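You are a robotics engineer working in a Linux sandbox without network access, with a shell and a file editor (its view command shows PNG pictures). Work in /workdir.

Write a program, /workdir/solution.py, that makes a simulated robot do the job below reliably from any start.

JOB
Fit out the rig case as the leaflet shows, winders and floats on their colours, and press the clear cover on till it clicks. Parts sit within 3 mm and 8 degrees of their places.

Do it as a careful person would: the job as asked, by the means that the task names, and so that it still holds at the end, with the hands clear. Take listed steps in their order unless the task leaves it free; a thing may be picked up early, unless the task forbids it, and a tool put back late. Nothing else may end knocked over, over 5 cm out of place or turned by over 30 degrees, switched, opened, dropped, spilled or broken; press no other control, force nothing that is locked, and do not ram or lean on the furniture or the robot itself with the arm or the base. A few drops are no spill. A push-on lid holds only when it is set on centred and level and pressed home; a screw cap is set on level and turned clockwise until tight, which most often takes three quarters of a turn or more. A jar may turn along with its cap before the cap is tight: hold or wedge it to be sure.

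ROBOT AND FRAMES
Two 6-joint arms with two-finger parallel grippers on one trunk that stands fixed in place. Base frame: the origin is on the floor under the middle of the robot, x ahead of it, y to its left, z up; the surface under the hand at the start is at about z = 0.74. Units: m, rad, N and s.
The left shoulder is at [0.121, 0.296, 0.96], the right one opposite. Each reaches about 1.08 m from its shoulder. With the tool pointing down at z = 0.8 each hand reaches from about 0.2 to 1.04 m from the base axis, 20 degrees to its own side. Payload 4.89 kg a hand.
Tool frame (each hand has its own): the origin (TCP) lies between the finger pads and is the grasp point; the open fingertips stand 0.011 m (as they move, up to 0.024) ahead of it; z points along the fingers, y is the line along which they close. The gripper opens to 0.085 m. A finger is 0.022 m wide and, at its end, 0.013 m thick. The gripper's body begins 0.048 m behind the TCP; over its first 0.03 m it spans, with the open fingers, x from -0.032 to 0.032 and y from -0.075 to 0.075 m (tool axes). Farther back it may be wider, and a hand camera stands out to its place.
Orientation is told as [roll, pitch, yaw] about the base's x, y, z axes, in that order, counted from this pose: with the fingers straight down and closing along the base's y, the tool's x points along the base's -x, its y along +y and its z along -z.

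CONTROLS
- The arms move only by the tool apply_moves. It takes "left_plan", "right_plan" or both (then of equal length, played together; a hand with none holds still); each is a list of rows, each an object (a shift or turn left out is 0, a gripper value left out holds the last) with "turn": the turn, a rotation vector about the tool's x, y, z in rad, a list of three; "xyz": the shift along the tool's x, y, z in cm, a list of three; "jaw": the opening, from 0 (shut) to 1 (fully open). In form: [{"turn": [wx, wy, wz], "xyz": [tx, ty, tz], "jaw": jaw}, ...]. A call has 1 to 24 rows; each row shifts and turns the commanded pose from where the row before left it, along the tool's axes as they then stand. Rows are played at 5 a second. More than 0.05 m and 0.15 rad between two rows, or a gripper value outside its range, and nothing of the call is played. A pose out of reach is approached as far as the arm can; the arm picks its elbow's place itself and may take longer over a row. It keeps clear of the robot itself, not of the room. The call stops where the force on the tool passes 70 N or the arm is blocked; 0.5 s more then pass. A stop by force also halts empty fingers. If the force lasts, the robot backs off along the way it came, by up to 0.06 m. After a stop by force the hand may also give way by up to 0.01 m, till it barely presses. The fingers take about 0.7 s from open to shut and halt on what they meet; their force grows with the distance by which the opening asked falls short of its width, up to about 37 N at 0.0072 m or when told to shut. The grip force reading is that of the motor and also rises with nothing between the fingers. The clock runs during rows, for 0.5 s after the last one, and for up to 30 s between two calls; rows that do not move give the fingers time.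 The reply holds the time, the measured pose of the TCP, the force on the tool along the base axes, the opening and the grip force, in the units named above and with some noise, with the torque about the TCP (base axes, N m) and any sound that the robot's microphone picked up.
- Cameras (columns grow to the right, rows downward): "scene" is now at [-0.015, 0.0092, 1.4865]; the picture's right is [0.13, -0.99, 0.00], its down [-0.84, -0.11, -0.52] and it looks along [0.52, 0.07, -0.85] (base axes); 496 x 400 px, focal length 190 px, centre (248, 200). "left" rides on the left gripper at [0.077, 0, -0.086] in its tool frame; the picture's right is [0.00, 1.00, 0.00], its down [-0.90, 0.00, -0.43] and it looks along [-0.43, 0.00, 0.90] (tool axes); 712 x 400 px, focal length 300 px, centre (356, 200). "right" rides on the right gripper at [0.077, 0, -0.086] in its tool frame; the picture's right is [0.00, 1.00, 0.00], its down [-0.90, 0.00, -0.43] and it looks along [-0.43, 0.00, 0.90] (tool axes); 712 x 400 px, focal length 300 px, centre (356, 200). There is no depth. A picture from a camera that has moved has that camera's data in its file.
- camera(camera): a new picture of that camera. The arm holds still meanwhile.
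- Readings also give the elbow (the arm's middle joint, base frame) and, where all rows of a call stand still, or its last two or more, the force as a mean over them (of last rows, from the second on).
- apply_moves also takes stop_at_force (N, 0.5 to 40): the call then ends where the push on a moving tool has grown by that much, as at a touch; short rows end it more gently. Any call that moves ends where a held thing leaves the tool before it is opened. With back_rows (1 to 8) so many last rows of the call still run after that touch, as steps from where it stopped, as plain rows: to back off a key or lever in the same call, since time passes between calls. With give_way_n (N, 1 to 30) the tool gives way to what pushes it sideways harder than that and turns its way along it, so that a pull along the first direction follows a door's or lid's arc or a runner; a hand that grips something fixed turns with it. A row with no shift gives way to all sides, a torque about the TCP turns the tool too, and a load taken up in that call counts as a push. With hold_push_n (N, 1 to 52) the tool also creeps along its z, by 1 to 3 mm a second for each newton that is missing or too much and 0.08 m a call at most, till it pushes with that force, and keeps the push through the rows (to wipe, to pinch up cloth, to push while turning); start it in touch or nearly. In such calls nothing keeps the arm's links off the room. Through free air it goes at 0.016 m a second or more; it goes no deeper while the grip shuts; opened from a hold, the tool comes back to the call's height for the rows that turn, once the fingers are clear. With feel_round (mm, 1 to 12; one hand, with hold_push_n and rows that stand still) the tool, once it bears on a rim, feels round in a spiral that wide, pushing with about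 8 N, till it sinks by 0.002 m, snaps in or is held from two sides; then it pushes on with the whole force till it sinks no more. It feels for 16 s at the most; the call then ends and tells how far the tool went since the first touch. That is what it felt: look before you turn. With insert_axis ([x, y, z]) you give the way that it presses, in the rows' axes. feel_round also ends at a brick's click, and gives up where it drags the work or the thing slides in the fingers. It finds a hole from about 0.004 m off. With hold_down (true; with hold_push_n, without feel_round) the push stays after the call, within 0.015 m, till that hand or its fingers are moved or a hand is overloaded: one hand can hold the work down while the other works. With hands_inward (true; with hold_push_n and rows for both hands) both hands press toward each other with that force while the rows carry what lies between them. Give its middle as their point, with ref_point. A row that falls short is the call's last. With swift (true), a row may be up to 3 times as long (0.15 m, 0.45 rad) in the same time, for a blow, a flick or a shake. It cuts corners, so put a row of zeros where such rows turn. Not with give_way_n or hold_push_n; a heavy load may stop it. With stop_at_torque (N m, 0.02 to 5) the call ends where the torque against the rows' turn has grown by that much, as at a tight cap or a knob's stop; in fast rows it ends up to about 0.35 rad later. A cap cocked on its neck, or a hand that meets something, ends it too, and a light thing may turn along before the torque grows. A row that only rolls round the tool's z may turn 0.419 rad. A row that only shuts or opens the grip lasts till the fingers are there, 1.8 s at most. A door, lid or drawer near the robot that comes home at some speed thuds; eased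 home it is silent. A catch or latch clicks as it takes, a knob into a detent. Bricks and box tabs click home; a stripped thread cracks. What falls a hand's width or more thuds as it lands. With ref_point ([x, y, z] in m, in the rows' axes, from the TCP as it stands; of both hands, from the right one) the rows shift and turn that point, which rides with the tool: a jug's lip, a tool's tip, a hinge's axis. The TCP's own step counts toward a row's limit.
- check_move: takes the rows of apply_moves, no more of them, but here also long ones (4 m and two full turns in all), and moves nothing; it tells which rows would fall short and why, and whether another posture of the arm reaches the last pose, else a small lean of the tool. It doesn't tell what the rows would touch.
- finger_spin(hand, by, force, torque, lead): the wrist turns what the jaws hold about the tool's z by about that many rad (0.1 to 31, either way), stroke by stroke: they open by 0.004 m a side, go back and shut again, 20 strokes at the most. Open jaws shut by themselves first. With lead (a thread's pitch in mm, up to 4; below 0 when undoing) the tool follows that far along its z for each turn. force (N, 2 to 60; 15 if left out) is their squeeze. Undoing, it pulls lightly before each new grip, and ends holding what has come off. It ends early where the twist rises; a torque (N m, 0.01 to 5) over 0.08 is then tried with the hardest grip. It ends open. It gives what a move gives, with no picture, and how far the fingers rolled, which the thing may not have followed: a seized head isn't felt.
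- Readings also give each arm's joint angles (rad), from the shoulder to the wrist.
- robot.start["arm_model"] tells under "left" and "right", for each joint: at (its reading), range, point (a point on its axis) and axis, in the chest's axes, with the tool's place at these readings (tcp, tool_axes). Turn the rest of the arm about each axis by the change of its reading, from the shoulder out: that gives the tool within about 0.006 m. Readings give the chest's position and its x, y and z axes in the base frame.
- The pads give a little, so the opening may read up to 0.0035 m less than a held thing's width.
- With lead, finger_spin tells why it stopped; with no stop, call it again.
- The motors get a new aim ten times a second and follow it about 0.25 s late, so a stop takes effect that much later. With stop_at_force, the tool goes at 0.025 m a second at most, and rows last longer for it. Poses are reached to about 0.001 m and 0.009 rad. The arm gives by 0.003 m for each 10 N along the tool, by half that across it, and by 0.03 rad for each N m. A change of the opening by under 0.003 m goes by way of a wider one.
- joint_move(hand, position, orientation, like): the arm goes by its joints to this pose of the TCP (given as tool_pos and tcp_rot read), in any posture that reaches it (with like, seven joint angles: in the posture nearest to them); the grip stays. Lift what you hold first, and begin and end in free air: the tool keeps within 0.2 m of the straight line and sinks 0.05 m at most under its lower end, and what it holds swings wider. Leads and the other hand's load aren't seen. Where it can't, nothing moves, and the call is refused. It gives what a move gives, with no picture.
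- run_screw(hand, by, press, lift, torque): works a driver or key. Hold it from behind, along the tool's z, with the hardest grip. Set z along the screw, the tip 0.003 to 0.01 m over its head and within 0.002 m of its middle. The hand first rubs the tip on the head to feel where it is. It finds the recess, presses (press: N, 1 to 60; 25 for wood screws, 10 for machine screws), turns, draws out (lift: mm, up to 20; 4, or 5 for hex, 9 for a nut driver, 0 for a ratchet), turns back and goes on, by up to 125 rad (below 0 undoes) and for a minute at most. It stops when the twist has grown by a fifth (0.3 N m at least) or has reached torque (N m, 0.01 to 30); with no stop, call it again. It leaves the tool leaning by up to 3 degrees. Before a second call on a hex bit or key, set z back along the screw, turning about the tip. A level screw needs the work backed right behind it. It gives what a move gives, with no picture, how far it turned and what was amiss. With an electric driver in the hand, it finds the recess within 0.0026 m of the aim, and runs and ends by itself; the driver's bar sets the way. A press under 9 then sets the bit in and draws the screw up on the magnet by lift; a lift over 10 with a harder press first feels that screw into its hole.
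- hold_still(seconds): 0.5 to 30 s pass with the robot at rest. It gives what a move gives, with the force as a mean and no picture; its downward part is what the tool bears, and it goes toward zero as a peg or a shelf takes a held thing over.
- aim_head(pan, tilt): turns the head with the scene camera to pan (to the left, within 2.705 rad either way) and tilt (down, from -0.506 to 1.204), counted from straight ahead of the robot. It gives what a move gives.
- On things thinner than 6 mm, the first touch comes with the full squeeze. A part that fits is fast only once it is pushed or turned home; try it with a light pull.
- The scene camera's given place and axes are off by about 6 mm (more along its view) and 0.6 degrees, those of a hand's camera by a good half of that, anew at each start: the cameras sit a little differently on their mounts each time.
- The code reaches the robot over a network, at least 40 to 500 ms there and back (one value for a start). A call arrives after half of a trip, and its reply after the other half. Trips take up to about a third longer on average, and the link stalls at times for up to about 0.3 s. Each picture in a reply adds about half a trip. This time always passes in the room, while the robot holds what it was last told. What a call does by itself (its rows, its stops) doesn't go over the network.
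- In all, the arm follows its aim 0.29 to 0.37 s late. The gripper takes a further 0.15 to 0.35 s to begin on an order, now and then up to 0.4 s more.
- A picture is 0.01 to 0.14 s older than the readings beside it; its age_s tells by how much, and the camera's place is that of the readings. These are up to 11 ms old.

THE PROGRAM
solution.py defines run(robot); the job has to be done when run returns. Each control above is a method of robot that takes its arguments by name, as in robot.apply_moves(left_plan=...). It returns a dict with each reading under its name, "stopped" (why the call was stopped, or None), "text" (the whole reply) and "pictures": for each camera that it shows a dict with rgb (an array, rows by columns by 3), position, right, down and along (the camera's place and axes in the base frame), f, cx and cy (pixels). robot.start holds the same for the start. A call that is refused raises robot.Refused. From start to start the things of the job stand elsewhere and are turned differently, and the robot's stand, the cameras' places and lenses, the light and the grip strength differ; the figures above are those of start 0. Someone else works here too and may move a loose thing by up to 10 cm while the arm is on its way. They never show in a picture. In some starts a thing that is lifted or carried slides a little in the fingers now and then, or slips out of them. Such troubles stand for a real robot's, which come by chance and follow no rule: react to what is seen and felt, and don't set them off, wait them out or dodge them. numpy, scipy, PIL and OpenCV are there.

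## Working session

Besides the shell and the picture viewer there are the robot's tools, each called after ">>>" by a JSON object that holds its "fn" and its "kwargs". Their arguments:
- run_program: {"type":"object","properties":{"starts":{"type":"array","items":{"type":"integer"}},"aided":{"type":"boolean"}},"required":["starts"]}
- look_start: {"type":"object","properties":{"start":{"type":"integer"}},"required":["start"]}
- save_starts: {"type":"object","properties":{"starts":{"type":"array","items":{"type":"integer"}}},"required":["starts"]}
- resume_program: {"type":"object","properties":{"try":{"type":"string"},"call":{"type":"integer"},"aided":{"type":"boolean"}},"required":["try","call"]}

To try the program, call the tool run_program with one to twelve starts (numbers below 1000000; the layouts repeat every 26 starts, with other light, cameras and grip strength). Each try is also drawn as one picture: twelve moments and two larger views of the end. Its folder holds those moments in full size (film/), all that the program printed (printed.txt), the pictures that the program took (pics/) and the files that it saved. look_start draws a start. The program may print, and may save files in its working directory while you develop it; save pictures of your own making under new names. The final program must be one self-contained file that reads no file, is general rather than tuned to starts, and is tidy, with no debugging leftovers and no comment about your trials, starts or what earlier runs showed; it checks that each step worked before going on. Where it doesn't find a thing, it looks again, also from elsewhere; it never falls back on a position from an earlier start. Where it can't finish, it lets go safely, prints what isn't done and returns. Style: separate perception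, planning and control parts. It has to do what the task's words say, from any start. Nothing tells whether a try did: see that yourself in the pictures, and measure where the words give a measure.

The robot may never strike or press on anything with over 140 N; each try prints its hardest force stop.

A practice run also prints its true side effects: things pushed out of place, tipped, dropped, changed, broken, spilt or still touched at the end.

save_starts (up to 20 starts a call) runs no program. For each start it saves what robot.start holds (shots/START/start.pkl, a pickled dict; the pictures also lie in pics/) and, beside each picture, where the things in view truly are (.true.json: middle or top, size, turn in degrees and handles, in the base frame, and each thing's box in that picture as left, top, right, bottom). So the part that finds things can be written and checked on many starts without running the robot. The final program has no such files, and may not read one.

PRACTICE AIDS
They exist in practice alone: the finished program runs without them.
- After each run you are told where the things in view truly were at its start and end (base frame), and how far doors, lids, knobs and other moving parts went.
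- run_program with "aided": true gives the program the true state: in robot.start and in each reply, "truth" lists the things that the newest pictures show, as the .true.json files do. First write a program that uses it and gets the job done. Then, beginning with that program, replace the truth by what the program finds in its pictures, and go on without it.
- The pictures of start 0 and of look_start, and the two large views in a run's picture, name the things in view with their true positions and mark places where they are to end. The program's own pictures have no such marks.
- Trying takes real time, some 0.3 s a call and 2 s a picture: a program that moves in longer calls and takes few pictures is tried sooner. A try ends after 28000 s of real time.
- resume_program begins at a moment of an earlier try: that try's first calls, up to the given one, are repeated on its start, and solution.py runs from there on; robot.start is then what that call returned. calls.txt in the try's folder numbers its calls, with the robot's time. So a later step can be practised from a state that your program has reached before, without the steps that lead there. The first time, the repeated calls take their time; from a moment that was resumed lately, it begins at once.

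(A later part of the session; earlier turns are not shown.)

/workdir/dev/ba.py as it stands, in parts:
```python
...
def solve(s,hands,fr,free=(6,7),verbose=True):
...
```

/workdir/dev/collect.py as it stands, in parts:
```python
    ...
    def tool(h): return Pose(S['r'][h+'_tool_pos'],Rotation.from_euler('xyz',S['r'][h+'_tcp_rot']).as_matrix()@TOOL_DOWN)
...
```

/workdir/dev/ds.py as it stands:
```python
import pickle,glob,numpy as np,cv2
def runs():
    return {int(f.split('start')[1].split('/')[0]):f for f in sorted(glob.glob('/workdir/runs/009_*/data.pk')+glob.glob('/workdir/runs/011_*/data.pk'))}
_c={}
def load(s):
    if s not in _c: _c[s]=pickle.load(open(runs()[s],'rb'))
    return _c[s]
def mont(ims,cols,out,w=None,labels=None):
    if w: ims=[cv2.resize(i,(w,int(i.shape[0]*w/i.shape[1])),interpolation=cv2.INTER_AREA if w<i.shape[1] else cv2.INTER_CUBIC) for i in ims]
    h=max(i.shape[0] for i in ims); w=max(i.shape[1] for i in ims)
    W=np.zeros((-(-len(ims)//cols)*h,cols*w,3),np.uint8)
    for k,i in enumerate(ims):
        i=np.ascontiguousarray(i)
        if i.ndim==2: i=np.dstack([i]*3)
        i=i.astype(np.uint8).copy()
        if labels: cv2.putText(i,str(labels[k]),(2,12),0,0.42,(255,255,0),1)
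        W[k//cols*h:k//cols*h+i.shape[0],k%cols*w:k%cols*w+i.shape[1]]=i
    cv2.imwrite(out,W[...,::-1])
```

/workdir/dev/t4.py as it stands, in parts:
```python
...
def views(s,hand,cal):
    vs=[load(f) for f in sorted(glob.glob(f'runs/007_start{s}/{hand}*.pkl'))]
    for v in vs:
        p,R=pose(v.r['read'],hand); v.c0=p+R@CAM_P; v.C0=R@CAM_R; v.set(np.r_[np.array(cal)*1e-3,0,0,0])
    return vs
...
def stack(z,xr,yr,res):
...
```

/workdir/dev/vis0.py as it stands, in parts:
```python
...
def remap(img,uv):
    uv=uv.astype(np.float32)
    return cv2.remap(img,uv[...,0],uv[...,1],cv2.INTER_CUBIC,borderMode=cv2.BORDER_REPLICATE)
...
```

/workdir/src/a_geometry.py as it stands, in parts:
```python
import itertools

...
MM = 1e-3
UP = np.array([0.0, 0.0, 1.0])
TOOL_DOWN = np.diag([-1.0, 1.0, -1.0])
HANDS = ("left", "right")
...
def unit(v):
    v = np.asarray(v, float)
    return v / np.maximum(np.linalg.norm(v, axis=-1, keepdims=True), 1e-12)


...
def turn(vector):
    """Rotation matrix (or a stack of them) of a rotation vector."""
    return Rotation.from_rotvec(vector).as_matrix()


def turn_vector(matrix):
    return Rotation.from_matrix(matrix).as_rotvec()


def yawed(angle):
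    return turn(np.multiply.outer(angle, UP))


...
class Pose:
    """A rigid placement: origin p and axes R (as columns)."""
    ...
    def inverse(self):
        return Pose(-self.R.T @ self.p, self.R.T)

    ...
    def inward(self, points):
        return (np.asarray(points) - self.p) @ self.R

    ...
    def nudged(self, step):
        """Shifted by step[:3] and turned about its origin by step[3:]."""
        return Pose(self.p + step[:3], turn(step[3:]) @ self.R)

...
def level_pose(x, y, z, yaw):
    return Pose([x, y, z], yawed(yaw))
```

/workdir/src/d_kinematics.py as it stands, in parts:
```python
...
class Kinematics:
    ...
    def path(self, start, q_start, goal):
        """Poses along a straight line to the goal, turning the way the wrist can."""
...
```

View /workdir/v/a.png

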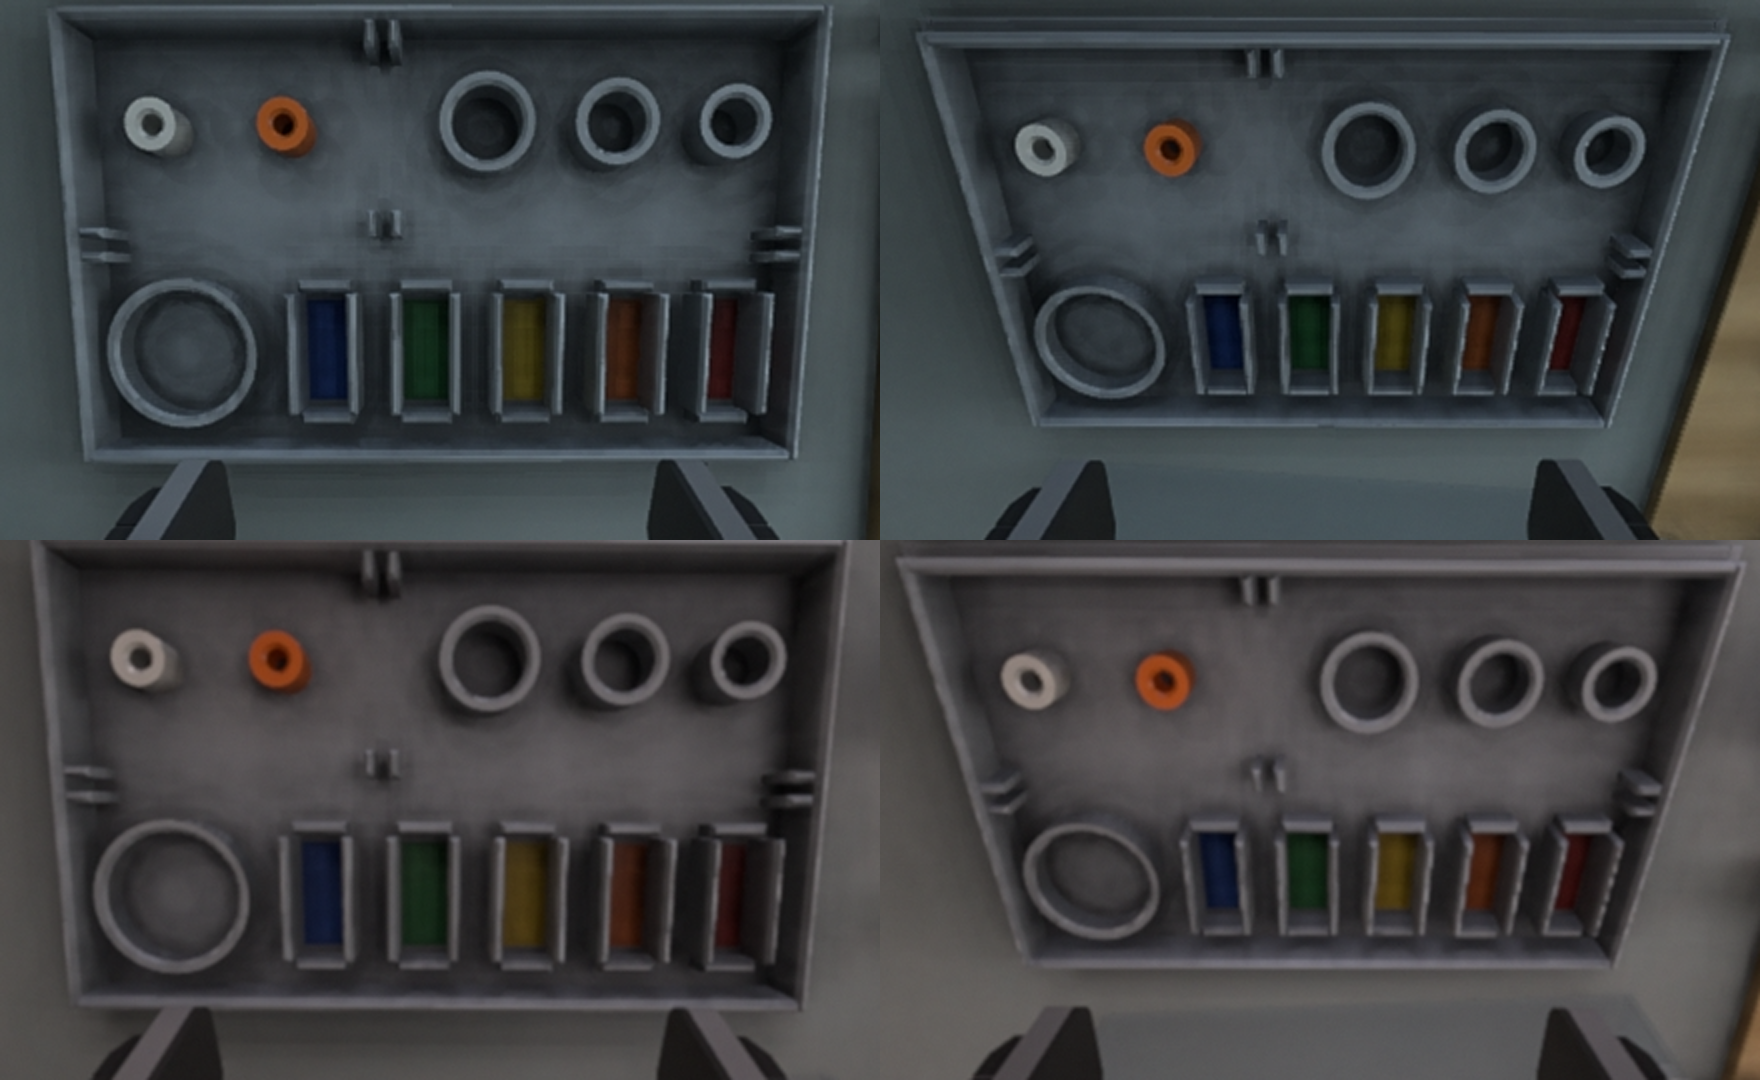

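```bash
cd /workdir && cat > src/b_models.py <<'EOF'


# ---------------------------------------------------------------- shapes of the things

TABLE = 0.74

# The case, in mm from its middle on the table. Rings are x, y, top and outer radius.
CUPS = np.array([[-92.5, -37.75, 21, 11], [-55.5, -37.75, 21, 13], [-14.5, -37.75, 21, 15]])
POSTS = np.array([[50.5, -37.75, 19, 8], [92.5, -37.75, 19, 8]])
TUB_RING = np.array([87.5, 36.25, 17, 25])
RINGS = np.vstack([CUPS, POSTS, TUB_RING])
POCKETS = np.array([[-97.0 + 34 * k, 36.25] for k in range(5)])
POCKET_SIDE = (11.3, 20.0, 22.5)
RIM = (119.5, 71.5, 24.0)


def circle(count):
    angles = np.arange(count) * 2 * np.pi / count
    return np.stack([np.cos(angles), np.sin(angles), np.zeros(count)], 1)


def case_edges():
    """Points on the outer top edges of the case's walls, with their outward directions."""
    points, outward = [], []
    for x, y, top, radius in RINGS:
        rays = circle(int(3 * radius) + 8)
        points.append([x, y, top] + radius * rays)
        outward.append(rays)

    def straight(middle, direction, half, spacing):
        along = np.cross(UP, direction)
        points.append(middle + np.outer(np.arange(-half, half + 0.01, spacing), along))
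        outward.append(np.tile(direction, (len(points[-1]), 1)))

    for sign in (-1.0, 1.0):
        straight([sign * RIM[0], 0, RIM[2]], [sign, 0, 0], 65, 5)
        straight([0, sign * RIM[1], RIM[2]], [0, sign, 0], 115, 5)
        for x, y in POCKETS:
            straight([x + sign * POCKET_SIDE[0], y, POCKET_SIDE[2]], [sign, 0, 0], 16, 4)
    return np.vstack(points) * MM, np.vstack(outward)


def box_corners(low, high):
    return np.array(list(itertools.product(*zip(low, high))), float)


def fingertip_lead(opening):
    """How far the fingertips stand ahead of the TCP at this opening."""
    sine = (opening / 2 - 5.2 * MM) / (57.15 * MM)
    return 24.4 * MM - 57.15 * MM * (1 - np.sqrt(1 - sine ** 2))


def finger_boxes(opening):
    """Boxes (low and high corner, tool frame) round both fingers and their links."""
    pad, tip = opening / 2 / MM, fingertip_lead(opening) / MM
    boxes = [((-11, pad, tip - 6), (11, pad + 8, tip)),
             ((-11, pad, tip - 42), (11, pad + 13.5, tip - 6)),
             ((-18, max(pad - 6, 0), tip - 58), (18, pad + 33, tip - 40)),
             ((-19, 0, -100), (19, max(pad + 33, 66), tip - 54))]
    mirrored = [((a[0], -b[1], a[2]), (b[0], -a[1], b[2])) for a, b in boxes]
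    return np.array(boxes + mirrored) * MM
EOF
cat > src/c1_camera.py <<'EOF'


# ---------------------------------------------------------------- perception: cameras

class Camera:
    """A hand camera: its place on the tool and its white balance, both refined on the case."""

    def __init__(self, picture, tool):
        axes = np.array([picture["right"], picture["down"], picture["along"]]).T
        self.given = tool.inverse() @ Pose(picture["position"], turn(turn_vector(axes)))
        self.mount = self.given
        self.gains = np.ones(3, np.float32)


class View:
    """One picture of a hand camera, with the pose and opening of the hand that took it."""

    def __init__(self, picture, camera, tool, opening):
        self.raw = np.asarray(picture["rgb"])
        self.focal = picture["f"]
        self.middle = np.array([picture["cx"], picture["cy"]]) - 0.5
        self.camera, self.tool, self.opening = camera, tool, opening
        self.maps = {}

    @property
    def pose(self):
        return self.tool @ self.camera.mount

    @functools.cached_property
    def rgb(self):
        return self.raw.astype(np.float32) * self.camera.gains

    @functools.cached_property
    def brightness(self):
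        return np.log(self.raw.max(2).astype(np.float32) + 10)

    @functools.cached_property
    def clear(self):
        """1 where the picture isn't taken up by the hand's own fingers."""
        fingers = [self.tool.outward(box_corners(*box)) for box in finger_boxes(self.opening)]
        return 1 - self.covered(fingers, 4)

    def covered(self, bodies, margin):
        """1 in and round the outlines of convex bodies, each given by its corner points."""
        mask = np.zeros(self.raw.shape[:2], np.float32)
        for corners in bodies:
            outline = cv2.convexHull(np.round(self.project(corners)).astype(np.int32))
            cv2.fillConvexPoly(mask, outline, 1)
        return cv2.dilate(mask, np.ones((2 * margin + 1,) * 2, np.uint8))

    def project(self, points):
        local = self.pose.inward(points)
        return self.focal * local[..., :2] / np.maximum(local[..., 2:], 0.01) + self.middle

    def sample(self, image, pixels):
        """The image's values at the pixels; 0 outside of it."""
        grid = np.asarray(pixels, np.float32).reshape(-1, *np.shape(pixels)[-2:])
        if grid.size == 0:
            return np.zeros(np.shape(pixels)[:-1] + image.shape[2:], np.float32)
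        values = cv2.remap(image, grid, None, cv2.INTER_LINEAR)
        return values.reshape(np.shape(pixels)[:-1] + image.shape[2:])

    def at(self, image, points):
        return self.sample(image, self.project(points))

    def slopes(self, points, normals):
        """How far each point's pixel moves along its normal for a shift of the point."""
        pose = self.pose
        local = pose.inward(points)
        along = -(normals * local[:, :2]).sum(1) / local[:, 2]
        return (np.column_stack([normals, along]) * self.focal / local[:, 2:]) @ pose.R.T


def floor_grid(low, high, height, step):
    """Points of a level grid, indexed by y and x."""
    x, y = np.meshgrid(np.arange(low[0], high[0], step), np.arange(low[1], high[1], step))
    return np.stack([x, y, np.full_like(x, height)], -1)


def best_offsets(strength, offsets, reach):
    """Place and height of each row's peak, preferring those near the middle."""
    nearness = np.exp(-0.5 * (offsets / (0.7 * reach)) ** 2)
    best = (strength * nearness).argmax(1).clip(1, len(offsets) - 2)
    before, peak, after = (strength[np.arange(len(best)), best + k] for k in (-1, 0, 1))
    between = np.clip((before - after) / np.minimum(2 * (before - 2 * peak + after), -1e-6), -1, 1)
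    return offsets[best] + between * (offsets[1] - offsets[0]), peak


def robust_step(jacobian, misses, scale, stiffness, strain):
    """Gauss-Newton step on the misses, with springs of this stiffness against the strain."""
    step = np.zeros(jacobian.shape[1])
    for _ in range(4):
        weighted = jacobian.T / (1 + ((misses - jacobian @ step) / scale) ** 2)
        step = np.linalg.solve(weighted @ jacobian + np.diag(stiffness),
                               weighted @ misses - stiffness * strain)
    return step
EOF
cat > src/c2_case.py <<'EOF'


# ---------------------------------------------------------------- perception: the case

CASE_POINTS, CASE_OUTWARD = case_edges()


def spot_case(views, low, high):
    """The level pose within these bounds at which the case's walls best match bright ridges."""
    step, half = 2 * MM, 75
    grid = floor_grid(np.subtract(low, half * step), np.add(high, half * step), TABLE + 21 * MM, step)
    ridges = 0
    for view in views:
        flat = view.at(view.brightness, grid)
        seen = cv2.erode(view.at(view.clear, grid), np.ones((7, 7), np.uint8))
        contrast = cv2.GaussianBlur(flat, (0, 0), 0.6) - cv2.GaussianBlur(flat, (0, 0), 2.0)
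        ridges = ridges + seen * np.tanh(contrast / 0.08)
    best = (-np.inf, None)
    for yaw in np.radians(np.arange(0, 360, 2)):
        crests = (CASE_POINTS - 1.5 * MM * CASE_OUTWARD) @ yawed(yaw).T
        columns, rows = np.round(crests[:, :2] / step).astype(int).T + half
        template = np.zeros((2 * half + 1,) * 2, np.float32)
        np.add.at(template, (rows, columns), 1)
        _, score, _, (column, row) = cv2.minMaxLoc(cv2.matchTemplate(ridges, template, cv2.TM_CCORR))
        if score > best[0]:
            best = score, level_pose(*grid[row + half, column + half, :2], TABLE, yaw)
    return best[1]


def match_case(view, case, clear, reach):
    """The case's edge points in sight, their pixel slopes and misses, and which were found."""
    points, outward = case.outward(CASE_POINTS), CASE_OUTWARD @ case.R.T
    pixels = view.project(points)
    sighted = view.sample(clear, pixels) > 0.99
    points, outward, pixels = points[sighted], outward[sighted], pixels[sighted]
    along = view.project(points + 1e-4 * np.cross(UP, outward)) - pixels
    normals = unit(along[:, ::-1] * [-1, 1])
    offsets = np.arange(-reach - 0.5, reach + 0.51, 0.25)
    profile = view.sample(view.brightness, pixels[:, None] + offsets[:, None] * normals[:, None])
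    misses, drop = best_offsets(profile[:, :-4] - profile[:, 4:], offsets[2:-2], reach)
    return points, view.slopes(points, normals), misses, drop > 0.05


def fit_case(views, case, bodies=(), calibrate=False):
    """Refine the case's pose, and if asked the camera's mount; also tell the share of edges met."""
    camera = views[0].camera
    clears = [view.clear * (1 - view.covered(bodies, 2)) for view in views]
    stiffness = np.r_[1, 1, 1e12, 1e12, 1e12, 1, np.full(6, 1e4 if calibrate else 1e12)]
    for reach in (6, 5, 4, 3, 2, 2):
        rows, misses, sighted = [], [], 0
        for view, clear in zip(views, clears):
            points, slopes, miss, found = match_case(view, case, clear, reach)
            rows.append(np.hstack([slopes, np.cross(points - case.p, slopes), -slopes @ view.tool.R,
                                   -np.cross(points - view.pose.p, slopes) @ view.tool.R])[found])
            misses.append(miss[found])
            sighted += len(points)
        misses = np.concatenate(misses)
        strain = np.r_[np.zeros(6), camera.mount.p - camera.given.p,
                       turn_vector(camera.mount.R @ camera.given.R.T)] * calibrate
        step = robust_step(np.vstack(rows), misses, 0.25 * reach, stiffness, strain)
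        case = level_pose(*(case.p + step[:3])[:2], TABLE, case.yaw + step[5])
        if calibrate:
            camera.mount = camera.mount.nudged(step[6:])
    return case, np.sum(np.abs(misses) < 0.8) / max(sighted, 150)
EOF
sed -i 's/^import itertools/import functools\nimport itertools/' src/a_geometry.py
cat > dev/lib.py <<'EOF'
import sys,glob,os; sys.path.insert(0,'/workdir/dev')
for f in sorted(glob.glob('/workdir/src/*.py')): exec(compile(open(f).read(),f,'exec'))
import ds,pickle,time
np.set_printoptions(precision=2,suppress=True,linewidth=160)
def start_tool(r,h): return Pose(r[h+'_tool_pos'],Rotation.from_euler('xyz',r[h+'_tcp_rot']).as_matrix()@TOOL_DOWN)
def dataset(s,cal=True):
    d=ds.load(s); cams={h:Camera(d['start']['pictures'][h],start_tool(d['start'],h)) for h in HANDS}
    case=None
    if cal:
        c=pickle.load(open('/workdir/dev/cal.pk','rb'))[s]
        for h in HANDS: cams[h].mount=Pose(*c[h][:2]); cams[h].gains=c[h][2]
        case=Pose(*c['case'])
    V=[]
    for x in d['shots']:
        v=View(x['pic'],cams[x['hand']],Pose(x['p'],x['R']),x['width']); v.tag=x['tag']; v.hand=x['hand']; v.truth={t['name']:t for t in x['truth']}; V.append(v)
    return d,cams,V,case
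EOF
cat > dev/t_case.py <<'EOF'
exec(open('/workdir/dev/lib.py').read())
out={}
for s in ds.runs():
    d,cams,V,_=dataset(s,False); T=d['truth']['rig case']
    t0=time.process_time()
    over=[v for v in V if v.tag=='over' and v.hand=='right']
    c0=spot_case(over[1:],(0.2,-0.5),(0.8,0.2)); t1=time.process_time()-t0
    print(s,'truth',T['centre'][:2],T['yaw'],'spot',c0.p[:2]*1000,round(np.degrees(c0.yaw)),round(t1,2))
    out[s]={}
    for h in ('right','left'):
        vs=[v for v in V if v.tag=='calib' and v.hand==h]
        if not vs: out[s][h]=(cams[h].mount.p,cams[h].mount.R,cams[h].gains); continue
        c=c0
        c=spot_case(vs[:1],c.p[:2]-0.02,c.p[:2]+0.02)
        for k in range(2):
            c,q=fit_case(vs,c,calibrate=True)
            m=cams[h]
            print('  ',h,len(vs),c.p[:2]*1000,round(np.degrees(c.yaw),2),round(q,2),(m.mount.p-m.given.p)*1000,turn_vector(m.mount.R@m.given.R.T)*1000)
        out[s][h]=(m.mount.p,m.mount.R,m.gains)
        if h=='right': out[s]['case']=(c.p,c.R)
pickle.dump(out,open('dev/cal.pk','wb'))
EOF
python dev/t_case.py
```

```text
27 truth [0.363, -0.131] -87.0 spot [ 362. -138.] -88 0.44
   right 4 [ 362.39 -130.  ] -87.4 0.83 [-0.27  2.43 -6.37] [-11.03  -0.75  -7.43]
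   right 4 [ 362.39 -130.  ] -87.41 0.83 [-0.26  2.44 -6.37] [-11.07  -0.76  -7.25]
   left 4 [ 362.34 -130.22] -86.91 0.82 [-3.83 -0.13  2.09] [ -4.    -1.68 -10.11]
   left 4 [ 362.34 -130.22] -86.92 0.82 [-3.82 -0.15  2.09] [-4.06 -1.71 -9.99]
43 truth [0.654, -0.256] -42.0 spot [ 654. -256.] -42 0.37
   right 4 [ 653.97 -255.75] -41.16 0.83 [ 2.97  1.98 -4.73] [ 1.01  2.49 -5.16]
   right 4 [ 653.97 -255.75] -41.15 0.83 [ 2.97  1.99 -4.74] [ 1.05  2.53 -5.23]
   left 1 [ 653.32 -257.68] -41.53 0.82 [ 1.   -0.   -3.28] [-2.72  5.45 -0.83]
   left 1 [ 653.35 -257.73] -41.53 0.82 [ 1.   -0.   -3.29] [-2.48  5.56 -0.75]
26 truth [0.328, -0.082] -92.0 spot [334. -82.] -92 0.34
   right 4 [328.11 -81.78] -91.98 0.85 [-0.28 -1.55 -1.74] [-1.8   9.93 -0.1 ]
   right 4 [328.11 -81.78] -91.97 0.85 [-0.28 -1.56 -1.74] [-1.83  9.93 -0.16]
   left 4 [328.18 -81.84] -92.14 0.84 [-0.95 -1.04  3.26] [-4.91 -5.55 -3.94]
   left 4 [328.18 -81.84] -92.14 0.84 [-0.95 -1.04  3.26] [-4.89 -5.57 -4.01]
28 truth [0.272, -0.248] -89.0 spot [ 276. -248.] -90 0.34
   right 4 [ 272.15 -247.25] -89.1 0.84 [ 3.85  1.88 -8.27] [-2.3   0.86 -4.28]
   right 4 [ 272.15 -247.25] -89.08 0.84 [ 3.87  1.85 -8.27] [-2.36  0.78 -4.56]
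   left 4 [ 272.27 -247.34] -89.3 0.81 [-0.54  2.38 -2.64] [ 1.27 -6.16  1.72]
   left 4 [ 272.28 -247.35] -89.29 0.81 [-0.53  2.38 -2.63] [ 1.36 -6.25  1.53]
30 truth [0.434, -0.268] -89.0 spot [ 432. -268.] -88 0.34
   right 4 [ 433.73 -266.97] -88.48 0.8 [ 1.66 -1.34  1.45] [-5.43 -7.46 -7.22]
   right 4 [ 433.73 -266.97] -88.48 0.8 [ 1.66 -1.34  1.46] [-5.45 -7.48 -7.15]
   left 4 [ 433.58 -266.97] -89.09 0.84 [ 3.81 -1.2  -4.38] [-4.26  0.82 -0.87]
   left 4 [ 433.58 -266.97] -89.08 0.84 [ 3.82 -1.2  -4.38] [-4.27  0.79 -0.89]
31 truth [0.293, -0.236] -87.0 spot [ 294. -236.] -86 0.38
   right 4 [ 293.   -235.72] -86.93 0.85 [ 2.4  -1.25 -6.5 ] [-4.13 -0.88  4.61]
   right 4 [ 293.01 -235.72] -86.91 0.85 [ 2.43 -1.23 -6.48] [-3.97 -1.02  4.37]
   left 4 [ 299.49 -231.84] -86.97 0.26 [ 2.72 -9.01 -4.28] [-45.   -15.29  11.39]
   left 4 [ 297.29 -230.81] -89.16 0.53 [  0.87   1.76 -12.99] [ 0.16  1.32 31.95]
34 truth [0.453, -0.217] 90.0 spot [ 456. -214.] 90 0.33
   right 4 [ 453.2  -217.21] 89.43 0.73 [ 3.47 -1.14 -2.6 ] [8.2  2.2  0.09]
   right 4 [ 453.2  -217.21] 89.43 0.73 [ 3.48 -1.13 -2.59] [8.29 2.13 0.11]
   left 4 [ 453.03 -217.22] 89.68 0.71 [-1.94  2.89  0.6 ] [10.28 -4.77 -2.39]
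   left 4 [ 453.02 -217.21] 89.67 0.71 [-1.93  2.87  0.61] [10.16 -4.8  -2.27]
38 truth [0.388, -0.245] -95.0 spot [ 386. -244.] -96 0.3
   right 4 [ 387.62 -244.68] -95.27 0.85 [-3.05 -1.91  3.97] [-5.45  6.04 -0.52]
   right 4 [ 387.62 -244.67] -95.24 0.85 [-3.01 -1.9   3.99] [-5.32  5.87 -1.01]
   left 4 [ 387.57 -244.79] -95.12 0.81 [-3.99 -2.74  6.24] [-0.73 -7.68 -6.98]
   left 4 [ 387.57 -244.8 ] -95.11 0.82 [-3.99 -2.73  6.24] [-0.67 -7.7  -7.04]
39 truth [0.379, -0.232] -89.0 spot [ 382. -234.] -88 0.34
   right 4 [ 379.16 -231.71] -89.24 0.87 [-0.44  4.14 -2.4 ] [1.36 5.56 6.91]
   right 4 [ 379.16 -231.71] -89.23 0.87 [-0.44  4.15 -2.39] [1.46 5.54 6.62]
   left 4 [ 382.13 -228.59] -89.39 0.53 [ 0.73 -0.26  6.54] [-3.87 -2.95 10.46]
   left 4 [ 379.12 -231.7 ] -88.96 0.83 [ 3.89 -3.41  6.92] [-2.58 -3.74  3.03]
40 truth [0.295, -0.296] -79.0 spot [ 292. -294.] -80 0.32
   right 4 [ 294.76 -295.09] -78.89 0.82 [ 0.04 -3.4  -1.22] [-7.9  -5.09 -4.88]
   right 4 [ 294.76 -295.09] -78.9 0.82 [ 0.05 -3.4  -1.21] [-7.91 -5.12 -4.73]
   left 4 [ 294.73 -295.22] -78.85 0.86 [-2.23  4.17  0.1 ] [ 6.08 -6.89 -8.15]
   left 4 [ 294.74 -295.23] -78.84 0.86 [-2.2   4.19  0.11] [ 6.31 -7.03 -8.37]
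41 truth [0.282, -0.23] 78.0 spot [ 284. -230.] 78 0.33
   right 4 [ 282.64 -230.18] 77.51 0.8 [ 1.93 -0.32 -6.7 ] [ 3.66  1.01 -0.79]
   right 4 [ 282.64 -230.19] 77.52 0.8 [ 1.93 -0.32 -6.7 ] [ 3.69  1.06 -0.95]
   left 4 [ 282.32 -230.08] 78.02 0.74 [1.48 2.23 2.46] [ 1.81 -3.45 -0.55]
   left 4 [ 282.32 -230.09] 78.02 0.74 [1.47 2.21 2.45] [ 1.67 -3.41 -0.43]
48 truth [0.296, -0.305] -85.0 spot [ 298. -304.] -84 0.33
   right 4 [ 295.61 -304.38] -84.31 0.82 [-0.51 -0.54 -3.89] [-0.52  4.42 -0.7 ]
   right 4 [ 295.62 -304.38] -84.32 0.81 [-0.5  -0.53 -3.88] [-0.49  4.39 -0.62]
   left 4 [ 295.9  -305.01] -84.67 0.88 [-0.83 -1.61 -1.79] [-6.21  1.13 -3.01]
   left 4 [ 295.92 -305.  ] -84.7 0.88 [-0.84 -1.61 -1.8 ] [-6.34  1.07 -2.54]
50 truth [0.345, -0.297] 80.0 spot [ 346. -290.] 80 0.33
   right 4 [ 345.47 -297.06] 79.64 0.77 [-0.4  -1.71  5.91] [12.44  1.37 -1.24]
   right 4 [ 345.47 -297.06] 79.62 0.77 [-0.41 -1.68  5.91] [12.49  1.38 -0.98]
   left 4 [ 345.19 -297.07] 80.1 0.78 [-6.04 -0.88  5.7 ] [ 0.81  1.26 -0.97]
   left 4 [ 345.18 -297.08] 80.07 0.78 [-6.02 -0.92  5.71] [ 0.51  1.2  -0.54]
```

```bash
cd /workdir && python - <<'EOF'
s=open('src/c2_case.py').read()
i=s.index('def match_case')
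s=s[:i]+'''def match_case(view, case, clear, reach):
    """The case's edge points in sight: those met in the picture, where, and along which normals."""
    points, outward = case.outward(CASE_POINTS), CASE_OUTWARD @ case.R.T
    pixels = view.project(points)
    along = view.project(points + 1e-4 * np.cross(UP, outward)) - pixels
    normals = unit(along[:, ::-1] * [-1, 1])
    offsets = np.arange(-reach - 0.5, reach + 0.51, 0.25)
    profile = view.sample(view.brightness, pixels[:, None] + offsets[:, None] * normals[:, None])
    misses, drop = best_offsets(profile[:, :-4] - profile[:, 4:], offsets[2:-2], reach)
    sighted = view.sample(clear, pixels) > 0.99
    met = sighted & (drop > 0.05)
    return CASE_POINTS[met], (pixels + misses[:, None] * normals)[met], normals[met], sighted.sum()


def fit_case(views, guesses, bodies=(), calibrate=False):
    """The case's pose from a guess for each view, and the share of its edges that are met.

    With calibrate, the camera's mount is fitted along with it."""
    camera, case = views[0].camera, guesses[0]
    clears = [view.clear * (1 - view.covered(bodies, 2)) for view in views]
    stiffness = np.r_[1, 1, 1e12, 1e12, 1e12, 1, np.full(6, 1e4 if calibrate else 1e12)]
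    for reach, scale in ((5, 4), (4, 2), (3, 1), (3, 0.6), (2, 0.4), (2, 0.4)):
        rows, misses, sighted = [], [], 0
        for view, guess, clear in zip(views, guesses, clears):
            own, pixels, normals, count = match_case(view, guess, clear, reach)
            points = case.outward(own)
            slopes = view.slopes(points, normals)
            rows.append(np.hstack([slopes, np.cross(points - case.p, slopes), -slopes @ view.tool.R,
                                   -np.cross(points - view.pose.p, slopes) @ view.tool.R]))
            misses.append(((pixels - view.project(points)) * normals).sum(1))
            sighted += count
        misses = np.concatenate(misses)
        strain = np.r_[np.zeros(6), camera.mount.p - camera.given.p,
                       turn_vector(camera.mount.R @ camera.given.R.T)] * calibrate
        step = robust_step(np.vstack(rows), misses, scale, stiffness, strain)
        case = level_pose(*(case.p + step[:3])[:2], TABLE, case.yaw + step[5])
        guesses = [case] * len(views)
        if calibrate:
            camera.mount = camera.mount.nudged(step[6:])
    return case, np.sum(np.abs(misses) < 0.8) / max(sighted, 150)
'''
open('src/c2_case.py','w').write(s)
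EOF
cat > dev/t_case.py <<'EOF'
exec(open('/workdir/dev/lib.py').read())
out={}
for s in ds.runs():
    d,cams,V,_=dataset(s,False); T=d['truth']['rig case']
    over=[v for v in V if v.tag=='over' and v.hand=='right']
    c0=spot_case(over[1:],(0.2,-0.5),(0.8,0.2))
    print(s,'truth',T['centre'][:2],T['yaw'])
    out[s]={}
    for h in ('right','left'):
        vs=[v for v in V if v.tag in('calib','over','survey','near clear cover') and v.hand==h and (v.at(v.clear,c0.outward(CASE_POINTS))>0.9).mean()>0.6]
        g=[fit_case([v],[spot_case([v],c0.p[:2]-0.02,c0.p[:2]+0.02)])[0] for v in vs]
        c,q=fit_case(vs,g,calibrate=True)
        m=cams[h]
        print('  ',h,len(vs),c.p[:2]*1000,round(np.degrees(c.yaw),2),round(q,2),(m.mount.p-m.given.p)*1000,turn_vector(m.mount.R@m.given.R.T)*1000, 'dev',np.array([np.linalg.norm(fit_case([v],[c])[0].p-c.p)*1000 for v in vs]))
        grey=np.median(np.vstack([v.at(v.raw.astype(np.float32),c.outward(floor_grid((-0.1,-0.018),(0.1,0.005),0.005,0.003).reshape(-1,3))) for v in vs if v.tag=='calib']),0)
        m.gains=(grey.mean()/grey).astype(np.float32); print('      grey',grey)
        out[s][h]=(m.mount.p,m.mount.R,m.gains)
        if h=='right': out[s]['case']=(c.p,c.R)
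pickle.dump(out,open('dev/cal.pk','wb'))
EOF
python dev/t_case.py
```

```text
27 truth [0.363, -0.131] -87.0
   right 6 [ 362.43 -129.98] -87.61 0.88 [-0.65  3.93 -6.36] [-5.45  0.92 -3.19] dev [0.11 0.12 0.19 0.11 0.11 0.4 ]
      grey [87.09 95.14 98.1 ]
   left 8 [ 362.34 -130.24] -87.36 0.83 [-4.25  1.37  2.53] [ 1.09 -0.01 -1.45] dev [0.46 0.11 0.64 0.43 0.23 0.09 0.29 0.36]
      grey [81.81 87.36 91.04]
43 truth [0.654, -0.256] -42.0
   right 6 [ 653.98 -255.7 ] -41.59 0.87 [ 3.05  2.72 -4.51] [2.3  1.76 2.38] dev [0.48 0.31 0.12 0.13 0.18 0.13]
      grey [69.69 72.   73.07]
   left 3 [ 666.99 -251.31] -41.75 0.88 [-11.6   -4.94  -6.97] [0.9  2.18 2.31] dev [0.42 0.24 0.03]
      grey [74.33 78.38 80.74]
26 truth [0.328, -0.082] -92.0
   right 7 [328.12 -81.8 ] -92.13 0.89 [-0.91 -1.15 -1.89] [-0.42 12.88  1.99] dev [0.22 0.24 0.28 0.15 0.09 0.37 0.13]
      grey [74.24 84.   90.59]
   left 7 [328.2  -81.84] -92.1 0.89 [-0.93 -0.64  3.42] [-3.07 -5.83 -3.94] dev [0.45 0.16 0.25 0.2  0.09 0.04 0.2 ]
      grey [69.   77.73 85.  ]
28 truth [0.272, -0.248] -89.0
   right 6 [ 272.14 -247.25] -89.23 0.87 [ 3.91  2.79 -7.93] [ 1.2   0.32 -1.71] dev [0.27 0.01 0.22 0.19 0.45 0.19]
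      grey [79.47 83.07 88.06]
   left 7 [ 272.41 -247.45] -89.37 0.86 [-0.8   3.85 -2.57] [ 8.1  -5.31  4.47] dev [0.69 0.05 0.25 0.03 0.38 0.11 0.11]
      grey [59.82 61.73 65.65]
30 truth [0.434, -0.268] -89.0
   right 7 [ 433.75 -267.02] -88.56 0.86 [ 1.07 -0.48  1.48] [-1.72 -4.87 -5.24] dev [0.22 0.32 0.3  0.3  0.18 0.51 0.31]
      grey [ 97.12 102.57 105.68]
   left 7 [ 433.61 -266.95] -88.64 0.89 [ 3.39 -1.13 -4.33] [-1.93  2.56 -8.45] dev [0.13 0.21 0.23 0.17 0.13 0.07 0.14]
      grey [71.   71.87 71.85]
31 truth [0.293, -0.236] -87.0
   right 6 [ 292.95 -235.75] -86.84 0.87 [ 2.67 -0.41 -5.98] [ 0.37 -2.49  3.06] dev [0.22 0.13 0.23 0.19 0.45 0.37]
      grey [76.73 79.93 83.77]
   left 7 [ 292.77 -235.78] -86.99 0.88 [  6.29  -4.6  -12.07] [ 1.96 -3.68 -5.1 ] dev [0.34 0.18 0.27 0.21 0.13 0.2  0.2 ]
      grey [61.76 66.99 71.71]
34 truth [0.453, -0.217] 90.0
   right 7 [ 453.15 -217.25] 89.38 0.79 [ 3.94 -2.25 -2.07] [ 3.01 -0.14  0.4 ] dev [0.19 0.3  0.19 0.28 0.28 0.53 0.07]
      grey [71.58 78.34 80.75]
   left 7 [ 453.04 -217.23] 89.45 0.75 [-1.92  1.98  0.88] [ 5.41 -5.32  0.56] dev [0.15 0.23 0.16 0.3  0.24 0.23 0.56]
      grey [66.17 70.   70.7 ]
38 truth [0.388, -0.245] -95.0
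   right 7 [ 387.59 -244.63] -95.2 0.84 [-2.38 -0.63  4.36] [ 0.61  2.79 -1.3 ] dev [0.67 0.18 0.29 0.09 0.17 0.42 0.08]
      grey [85.88 81.68 83.55]
   left 7 [ 387.61 -244.74] -95.34 0.88 [-4.38 -1.81  6.14] [ 2.42 -5.65 -2.27] dev [0.09 0.27 0.3  0.13 0.16 0.08 0.2 ]
      grey [74.   75.46 78.87]
39 truth [0.379, -0.232] -89.0
   right 6 [ 379.19 -231.71] -89.09 0.91 [-0.71  4.37 -2.32] [3.09 6.66 4.43] dev [0.23 0.13 0.24 0.18 0.13 0.2 ]
      grey [ 89.35  96.7  102.7 ]
   left 7 [ 379.12 -231.73] -89.2 0.86 [ 4.   -2.94  7.27] [-1.71 -4.73  7.29] dev [0.85 0.46 0.56 0.09 0.08 0.1  0.21]
      grey [71.39 77.37 81.08]
40 truth [0.295, -0.296] -79.0
   right 6 [ 294.74 -295.07] -79.39 0.82 [-0.13 -2.   -0.83] [-3.58 -4.49  4.01] dev [0.19 0.25 0.18 0.05 0.18 0.24]
      grey [ 89.19  95.75 100.09]
   left 7 [ 294.78 -295.19] -79.24 0.9 [-2.84  4.03  0.05] [ 3.98 -4.56 -2.05] dev [0.31 0.3  0.13 0.05 0.07 0.05 0.04]
      grey [81.03 90.14 98.08]
41 truth [0.282, -0.23] 78.0
   right 5 [ 282.63 -230.18] 77.69 0.82 [ 2.5  -1.52 -6.42] [-0.66 -1.66 -4.8 ] dev [0.12 0.15 0.22 0.1  0.13]
      grey [78.96 80.42 83.33]
   left 7 [ 282.35 -230.02] 77.47 0.75 [1.3  0.55 2.62] [-7.84 -3.08  6.65] dev [0.43 0.33 0.37 0.22 0.1  0.15 0.35]
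      grey [62.85 78.51 90.47]
48 truth [0.296, -0.305] -85.0
   right 6 [ 295.61 -304.37] -84.61 0.84 [-0.89  0.09 -3.8 ] [1.05 6.08 4.6 ] dev [0.11 0.17 0.19 0.09 0.36 0.16]
      grey [72.5  77.85 83.31]
   left 7 [ 296.06 -305.  ] -84.6 0.88 [-0.36  0.21 -1.45] [ 2.77 -2.15 -2.51] dev [0.67 0.15 0.14 0.06 0.06 0.04 0.03]
      grey [82.81 86.25 89.94]
50 truth [0.345, -0.297] 80.0
   right 7 [ 345.44 -297.15] 79.66 0.81 [-0.01 -2.94  6.44] [ 7.01 -1.11 -2.51] dev [0.23 0.07 0.13 0.07 0.05 0.81 0.1 ]
      grey [81.41 79.42 80.61]
   left 7 [ 345.3  -297.05] 79.75 0.8 [-6.43 -0.79  5.54] [0.09 2.86 4.45] dev [0.11 0.12 0.45 0.06 0.09 0.14 0.13]
      grey [70.04 75.67 80.4 ]
```

```bash
cd /workdir && cat > dev/t_case2.py <<'EOF'
exec(open('/workdir/dev/lib.py').read())
from scipy.optimize import least_squares
import scipy.sparse as sp
# groups
G=[]
for i,(x,y,t,r) in enumerate(RINGS): G+=[i]*(int(3*r)+8)
k=6
for sg in (-1,1):
    G+=[k]*27; k+=1; G+=[k]*47; k+=1
    for p in range(5): G+=[k]*9; k+=1
G=np.array(G); assert len(G)==len(CASE_POINTS)
key={tuple(np.round(p,6)):i for i,p in enumerate(CASE_POINTS)}
A=[];b=[];S=[s for s in ds.runs() if s not in(27,43,48)]
NG=k*4; N=NG+len(S)*18
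for si,s in enumerate(S):
    d,cams,V,c=dataset(s)
    for v in V:
        if v.tag not in('calib','over','survey') or (v.at(v.clear,c.outward(CASE_POINTS))>0.9).mean()<0.6: continue
        own,px,n,_=match_case(v,c,v.clear,2); P=c.outward(own); sl=v.slopes(P,n); m=((px-v.project(P))*n).sum(1)
        idx=np.array([key[tuple(np.round(p,6))] for p in own]); g=G[idx]; sc=sl@c.R
        J=np.zeros((len(m),N)); r=np.arange(len(m))
        J[r,g*4]=sc[:,0]*(g<6); J[r,g*4+1]=sc[:,1]*(g<6); J[r,g*4+2]=sc[:,2]; J[r,g*4+3]=(sc*CASE_OUTWARD[idx]).sum(1)
        o=NG+si*18; J[:,o:o+2]=sl[:,:2]; J[:,o+2]=np.cross(P-c.p,sl)[:,2]
        o+=3+7*(v.hand=='left'); J[:,o:o+3]=-sl@v.tool.R; J[:,o+3:o+6]=-np.cross(P-v.pose.p,sl)@v.tool.R; J[:,o+6]=1000
        A.append(J); b.append(m)
A=np.vstack(A)*1e-3; b=np.concatenate(b); print(A.shape)
st=np.full(N,0.01); st[NG+9::18]=st[NG+16::18]=300
for i in (0,1,2): st[i*4+2]=1e5
st[0:2]=1e5; st[4*4+1]=1e5
x=robust_step(A,b,0.3,st,np.zeros(N))
print(x[:NG].reshape(-1,4)); print('bias px',x[NG+9::18],x[NG+16::18]); print(np.median(np.abs(b)),np.median(np.abs(b-A@x)))
EOF
python dev/t_case2.py
```

```text
(61369, 260)
[[-0.    0.    0.    0.2 ]
 [ 0.1   0.01 -0.    0.14]
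 [ 0.12 -0.01 -0.    0.13]
 [ 0.2  -0.02 -0.01  0.18]
 [ 0.24 -0.    0.09  0.19]
 [ 0.2   0.09  0.06  0.26]
 [ 0.    0.   -1.31 -0.25]
 [ 0.    0.   -2.27  0.32]
 [ 0.    0.   -0.45 -0.34]
 [ 0.    0.   -0.62 -0.25]
 [ 0.    0.   -0.66 -0.29]
 [ 0.    0.   -0.82 -0.32]
 [ 0.    0.   -0.74 -0.36]
 [ 0.    0.   -1.3   0.71]
 [ 0.    0.   -0.88  0.15]
 [ 0.    0.    0.15  0.28]
 [ 0.    0.    0.25  0.28]
 [ 0.    0.    0.44  0.23]
 [ 0.    0.    0.17  0.37]
 [ 0.    0.    0.06  0.31]]
bias px [ 0.09  0.1   0.05  0.08  0.08  0.23  0.12 -0.04  0.06  0.04] [ 0.01  0.13 -0.07 -0.06  0.09  0.05 -0.04  0.03  0.23  0.08]
0.4183554723858789 0.2330814415978405
```

```bash
cd /workdir && python - <<'EOF'
s=open('src/b_models.py').read()
s=s.replace("[[-92.5, -37.75, 21, 11], [-55.5, -37.75, 21, 13], [-14.5, -37.75, 21, 15]]","[[-93, -38, 21, 11.1], [-56, -38, 21, 13.1], [-15, -38, 21, 15.1]]")
s=s.replace("[[50.5, -37.75, 19, 8], [92.5, -37.75, 19, 8]]","[[50, -38, 19, 8.1], [92, -38, 19, 8.1]]").replace("[87.5, 36.25, 17, 25]","[87, 36, 17, 25.2]").replace("36.25]","36]").replace("(11.3, 20.0, 22.5)","(11.3, 20.0, 22.3)").replace("(119.5, 71.5, 24.0)","(119.7, 71.7, 22.7)")
open('src/b_models.py','w').write(s)
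EOF
python dev/t_case.py | grep -v grey | cut -c1-90 | head -24; python dev/t_case2.py | tail -22
cat > dev/t_zoom.py <<'EOF'
exec(open('/workdir/dev/lib.py').read())
ims=[];L=[]
for s in ds.runs():
    d,cams,V,c=dataset(s)
    for n,t in d['truth'].items():
        if ('sinker' in n or 'float' in n) and t['tilt']>60:
            v=[v for v in V if v.tag=='near '+n]
            if not v: continue
            v=v[0]; p=np.array(t['centre']); g=floor_grid(p[:2]-0.035,p[:2]+0.035,p[2],0.0002)
            ims.append((v.at(v.rgb,g)[::-1]*1.6).clip(0,255)); L.append(f"{s} {n} {t['tilt']} {t['yaw']}")
ds.mont(ims,4,'v/a.png',labels=L)
EOF
python dev/t_zoom.py
```

```text
27 truth [0.363, -0.131] -87.0
   right 6 [ 362.71 -130.37] -87.62 0.92 [-0.77  4.   -5.85] [-5.17  0.8  -2.73] dev [0.13
   left 8 [ 362.62 -130.64] -87.34 0.87 [-4.3   1.55  2.75] [ 1.61 -0.09 -1.55] dev [0.5  
43 truth [0.654, -0.256] -42.0
   right 6 [ 654.44 -255.84] -41.53 0.91 [ 3.    2.94 -4.02] [3.63 1.39 1.88] dev [0.43 0.
   left 3 [ 663.81 -251.41] -41.68 0.92 [-9.54 -2.14 -5.58] [1.76 2.57 2.48] dev [0.19 0.1
26 truth [0.328, -0.082] -92.0
   right 7 [328.38 -82.11] -92.08 0.92 [-0.95 -1.1  -1.47] [-0.49 12.73  2.35] dev [0.22 0
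   left 7 [328.41 -82.28] -92.05 0.92 [-1.01 -0.59  3.65] [-2.58 -5.42 -4.67] dev [0.43 0.
28 truth [0.272, -0.248] -89.0
   right 6 [ 272.35 -247.56] -89.17 0.93 [ 3.64  2.84 -7.62] [ 1.29  1.07 -2.11] dev [0.14
   left 7 [ 272.54 -247.57] -89.19 0.93 [-1.33  3.98 -2.38] [ 8.28 -3.09  2.26] dev [0.56 
30 truth [0.434, -0.268] -89.0
   right 7 [ 433.99 -267.37] -88.55 0.9 [ 1.09 -0.35  1.7 ] [-1.5  -5.04 -4.86] dev [0.31 
   left 7 [ 433.8  -267.42] -88.6 0.91 [ 3.31 -1.15 -4.28] [-1.74  3.   -8.87] dev [0.15 0
31 truth [0.293, -0.236] -87.0
   right 6 [ 293.24 -236.14] -86.78 0.92 [ 2.63 -0.28 -5.76] [ 0.84 -2.62  2.78] dev [0.25
   left 7 [ 293.11 -236.27] -86.9 0.92 [  6.11  -4.7  -11.94] [ 2.28 -2.95 -6.26] dev [0.3
34 truth [0.453, -0.217] 90.0
   right 7 [ 453.05 -216.93] 89.52 0.88 [ 3.77 -2.24 -1.79] [ 3.09  0.1  -0.32] dev [0.26 
   left 7 [ 452.88 -216.88] 89.58 0.88 [-1.74  2.03  1.34] [ 5.24 -6.23  0.75] dev [0.23 0
38 truth [0.388, -0.245] -95.0
   right 7 [ 387.79 -244.98] -95.13 0.88 [-2.4  -0.64  4.89] [ 0.59  2.67 -1.66] dev [0.76
   left 7 [ 387.82 -245.12] -95.22 0.93 [-4.5  -1.72  6.45] [ 2.93 -5.02 -3.17] dev [0.12 
[[-0.    0.    0.    0.1 ]
 [ 0.11  0.01 -0.    0.04]
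 [ 0.12 -0.01 -0.    0.03]
 [ 0.19 -0.02 -0.02  0.09]
 [ 0.24 -0.    0.07  0.11]
 [ 0.21  0.09  0.03  0.09]
 [ 0.    0.   -0.19  0.02]
 [ 0.    0.   -1.17  0.36]
 [ 0.    0.   -0.26  0.09]
 [ 0.    0.   -0.5   0.21]
 [ 0.    0.   -0.47  0.16]
 [ 0.    0.   -0.61  0.12]
 [ 0.    0.   -0.53  0.08]
 [ 0.    0.   -0.33  0.21]
 [ 0.    0.   -0.22 -0.01]
 [ 0.    0.   -0.54  0.19]
 [ 0.    0.   -0.47  0.26]
 [ 0.    0.   -0.33  0.11]
 [ 0.    0.   -0.38  0.2 ]
 [ 0.    0.   -0.62  0.28]]
bias px [ 0.08  0.09  0.04  0.08  0.05  0.21  0.11 -0.04  0.04  0.03] [ 0.01  0.12 -0.06 -0.05  0.07  0.06 -0.04  0.05  0.23  0.06]
0.2842173427343334 0.23077974787723027
```

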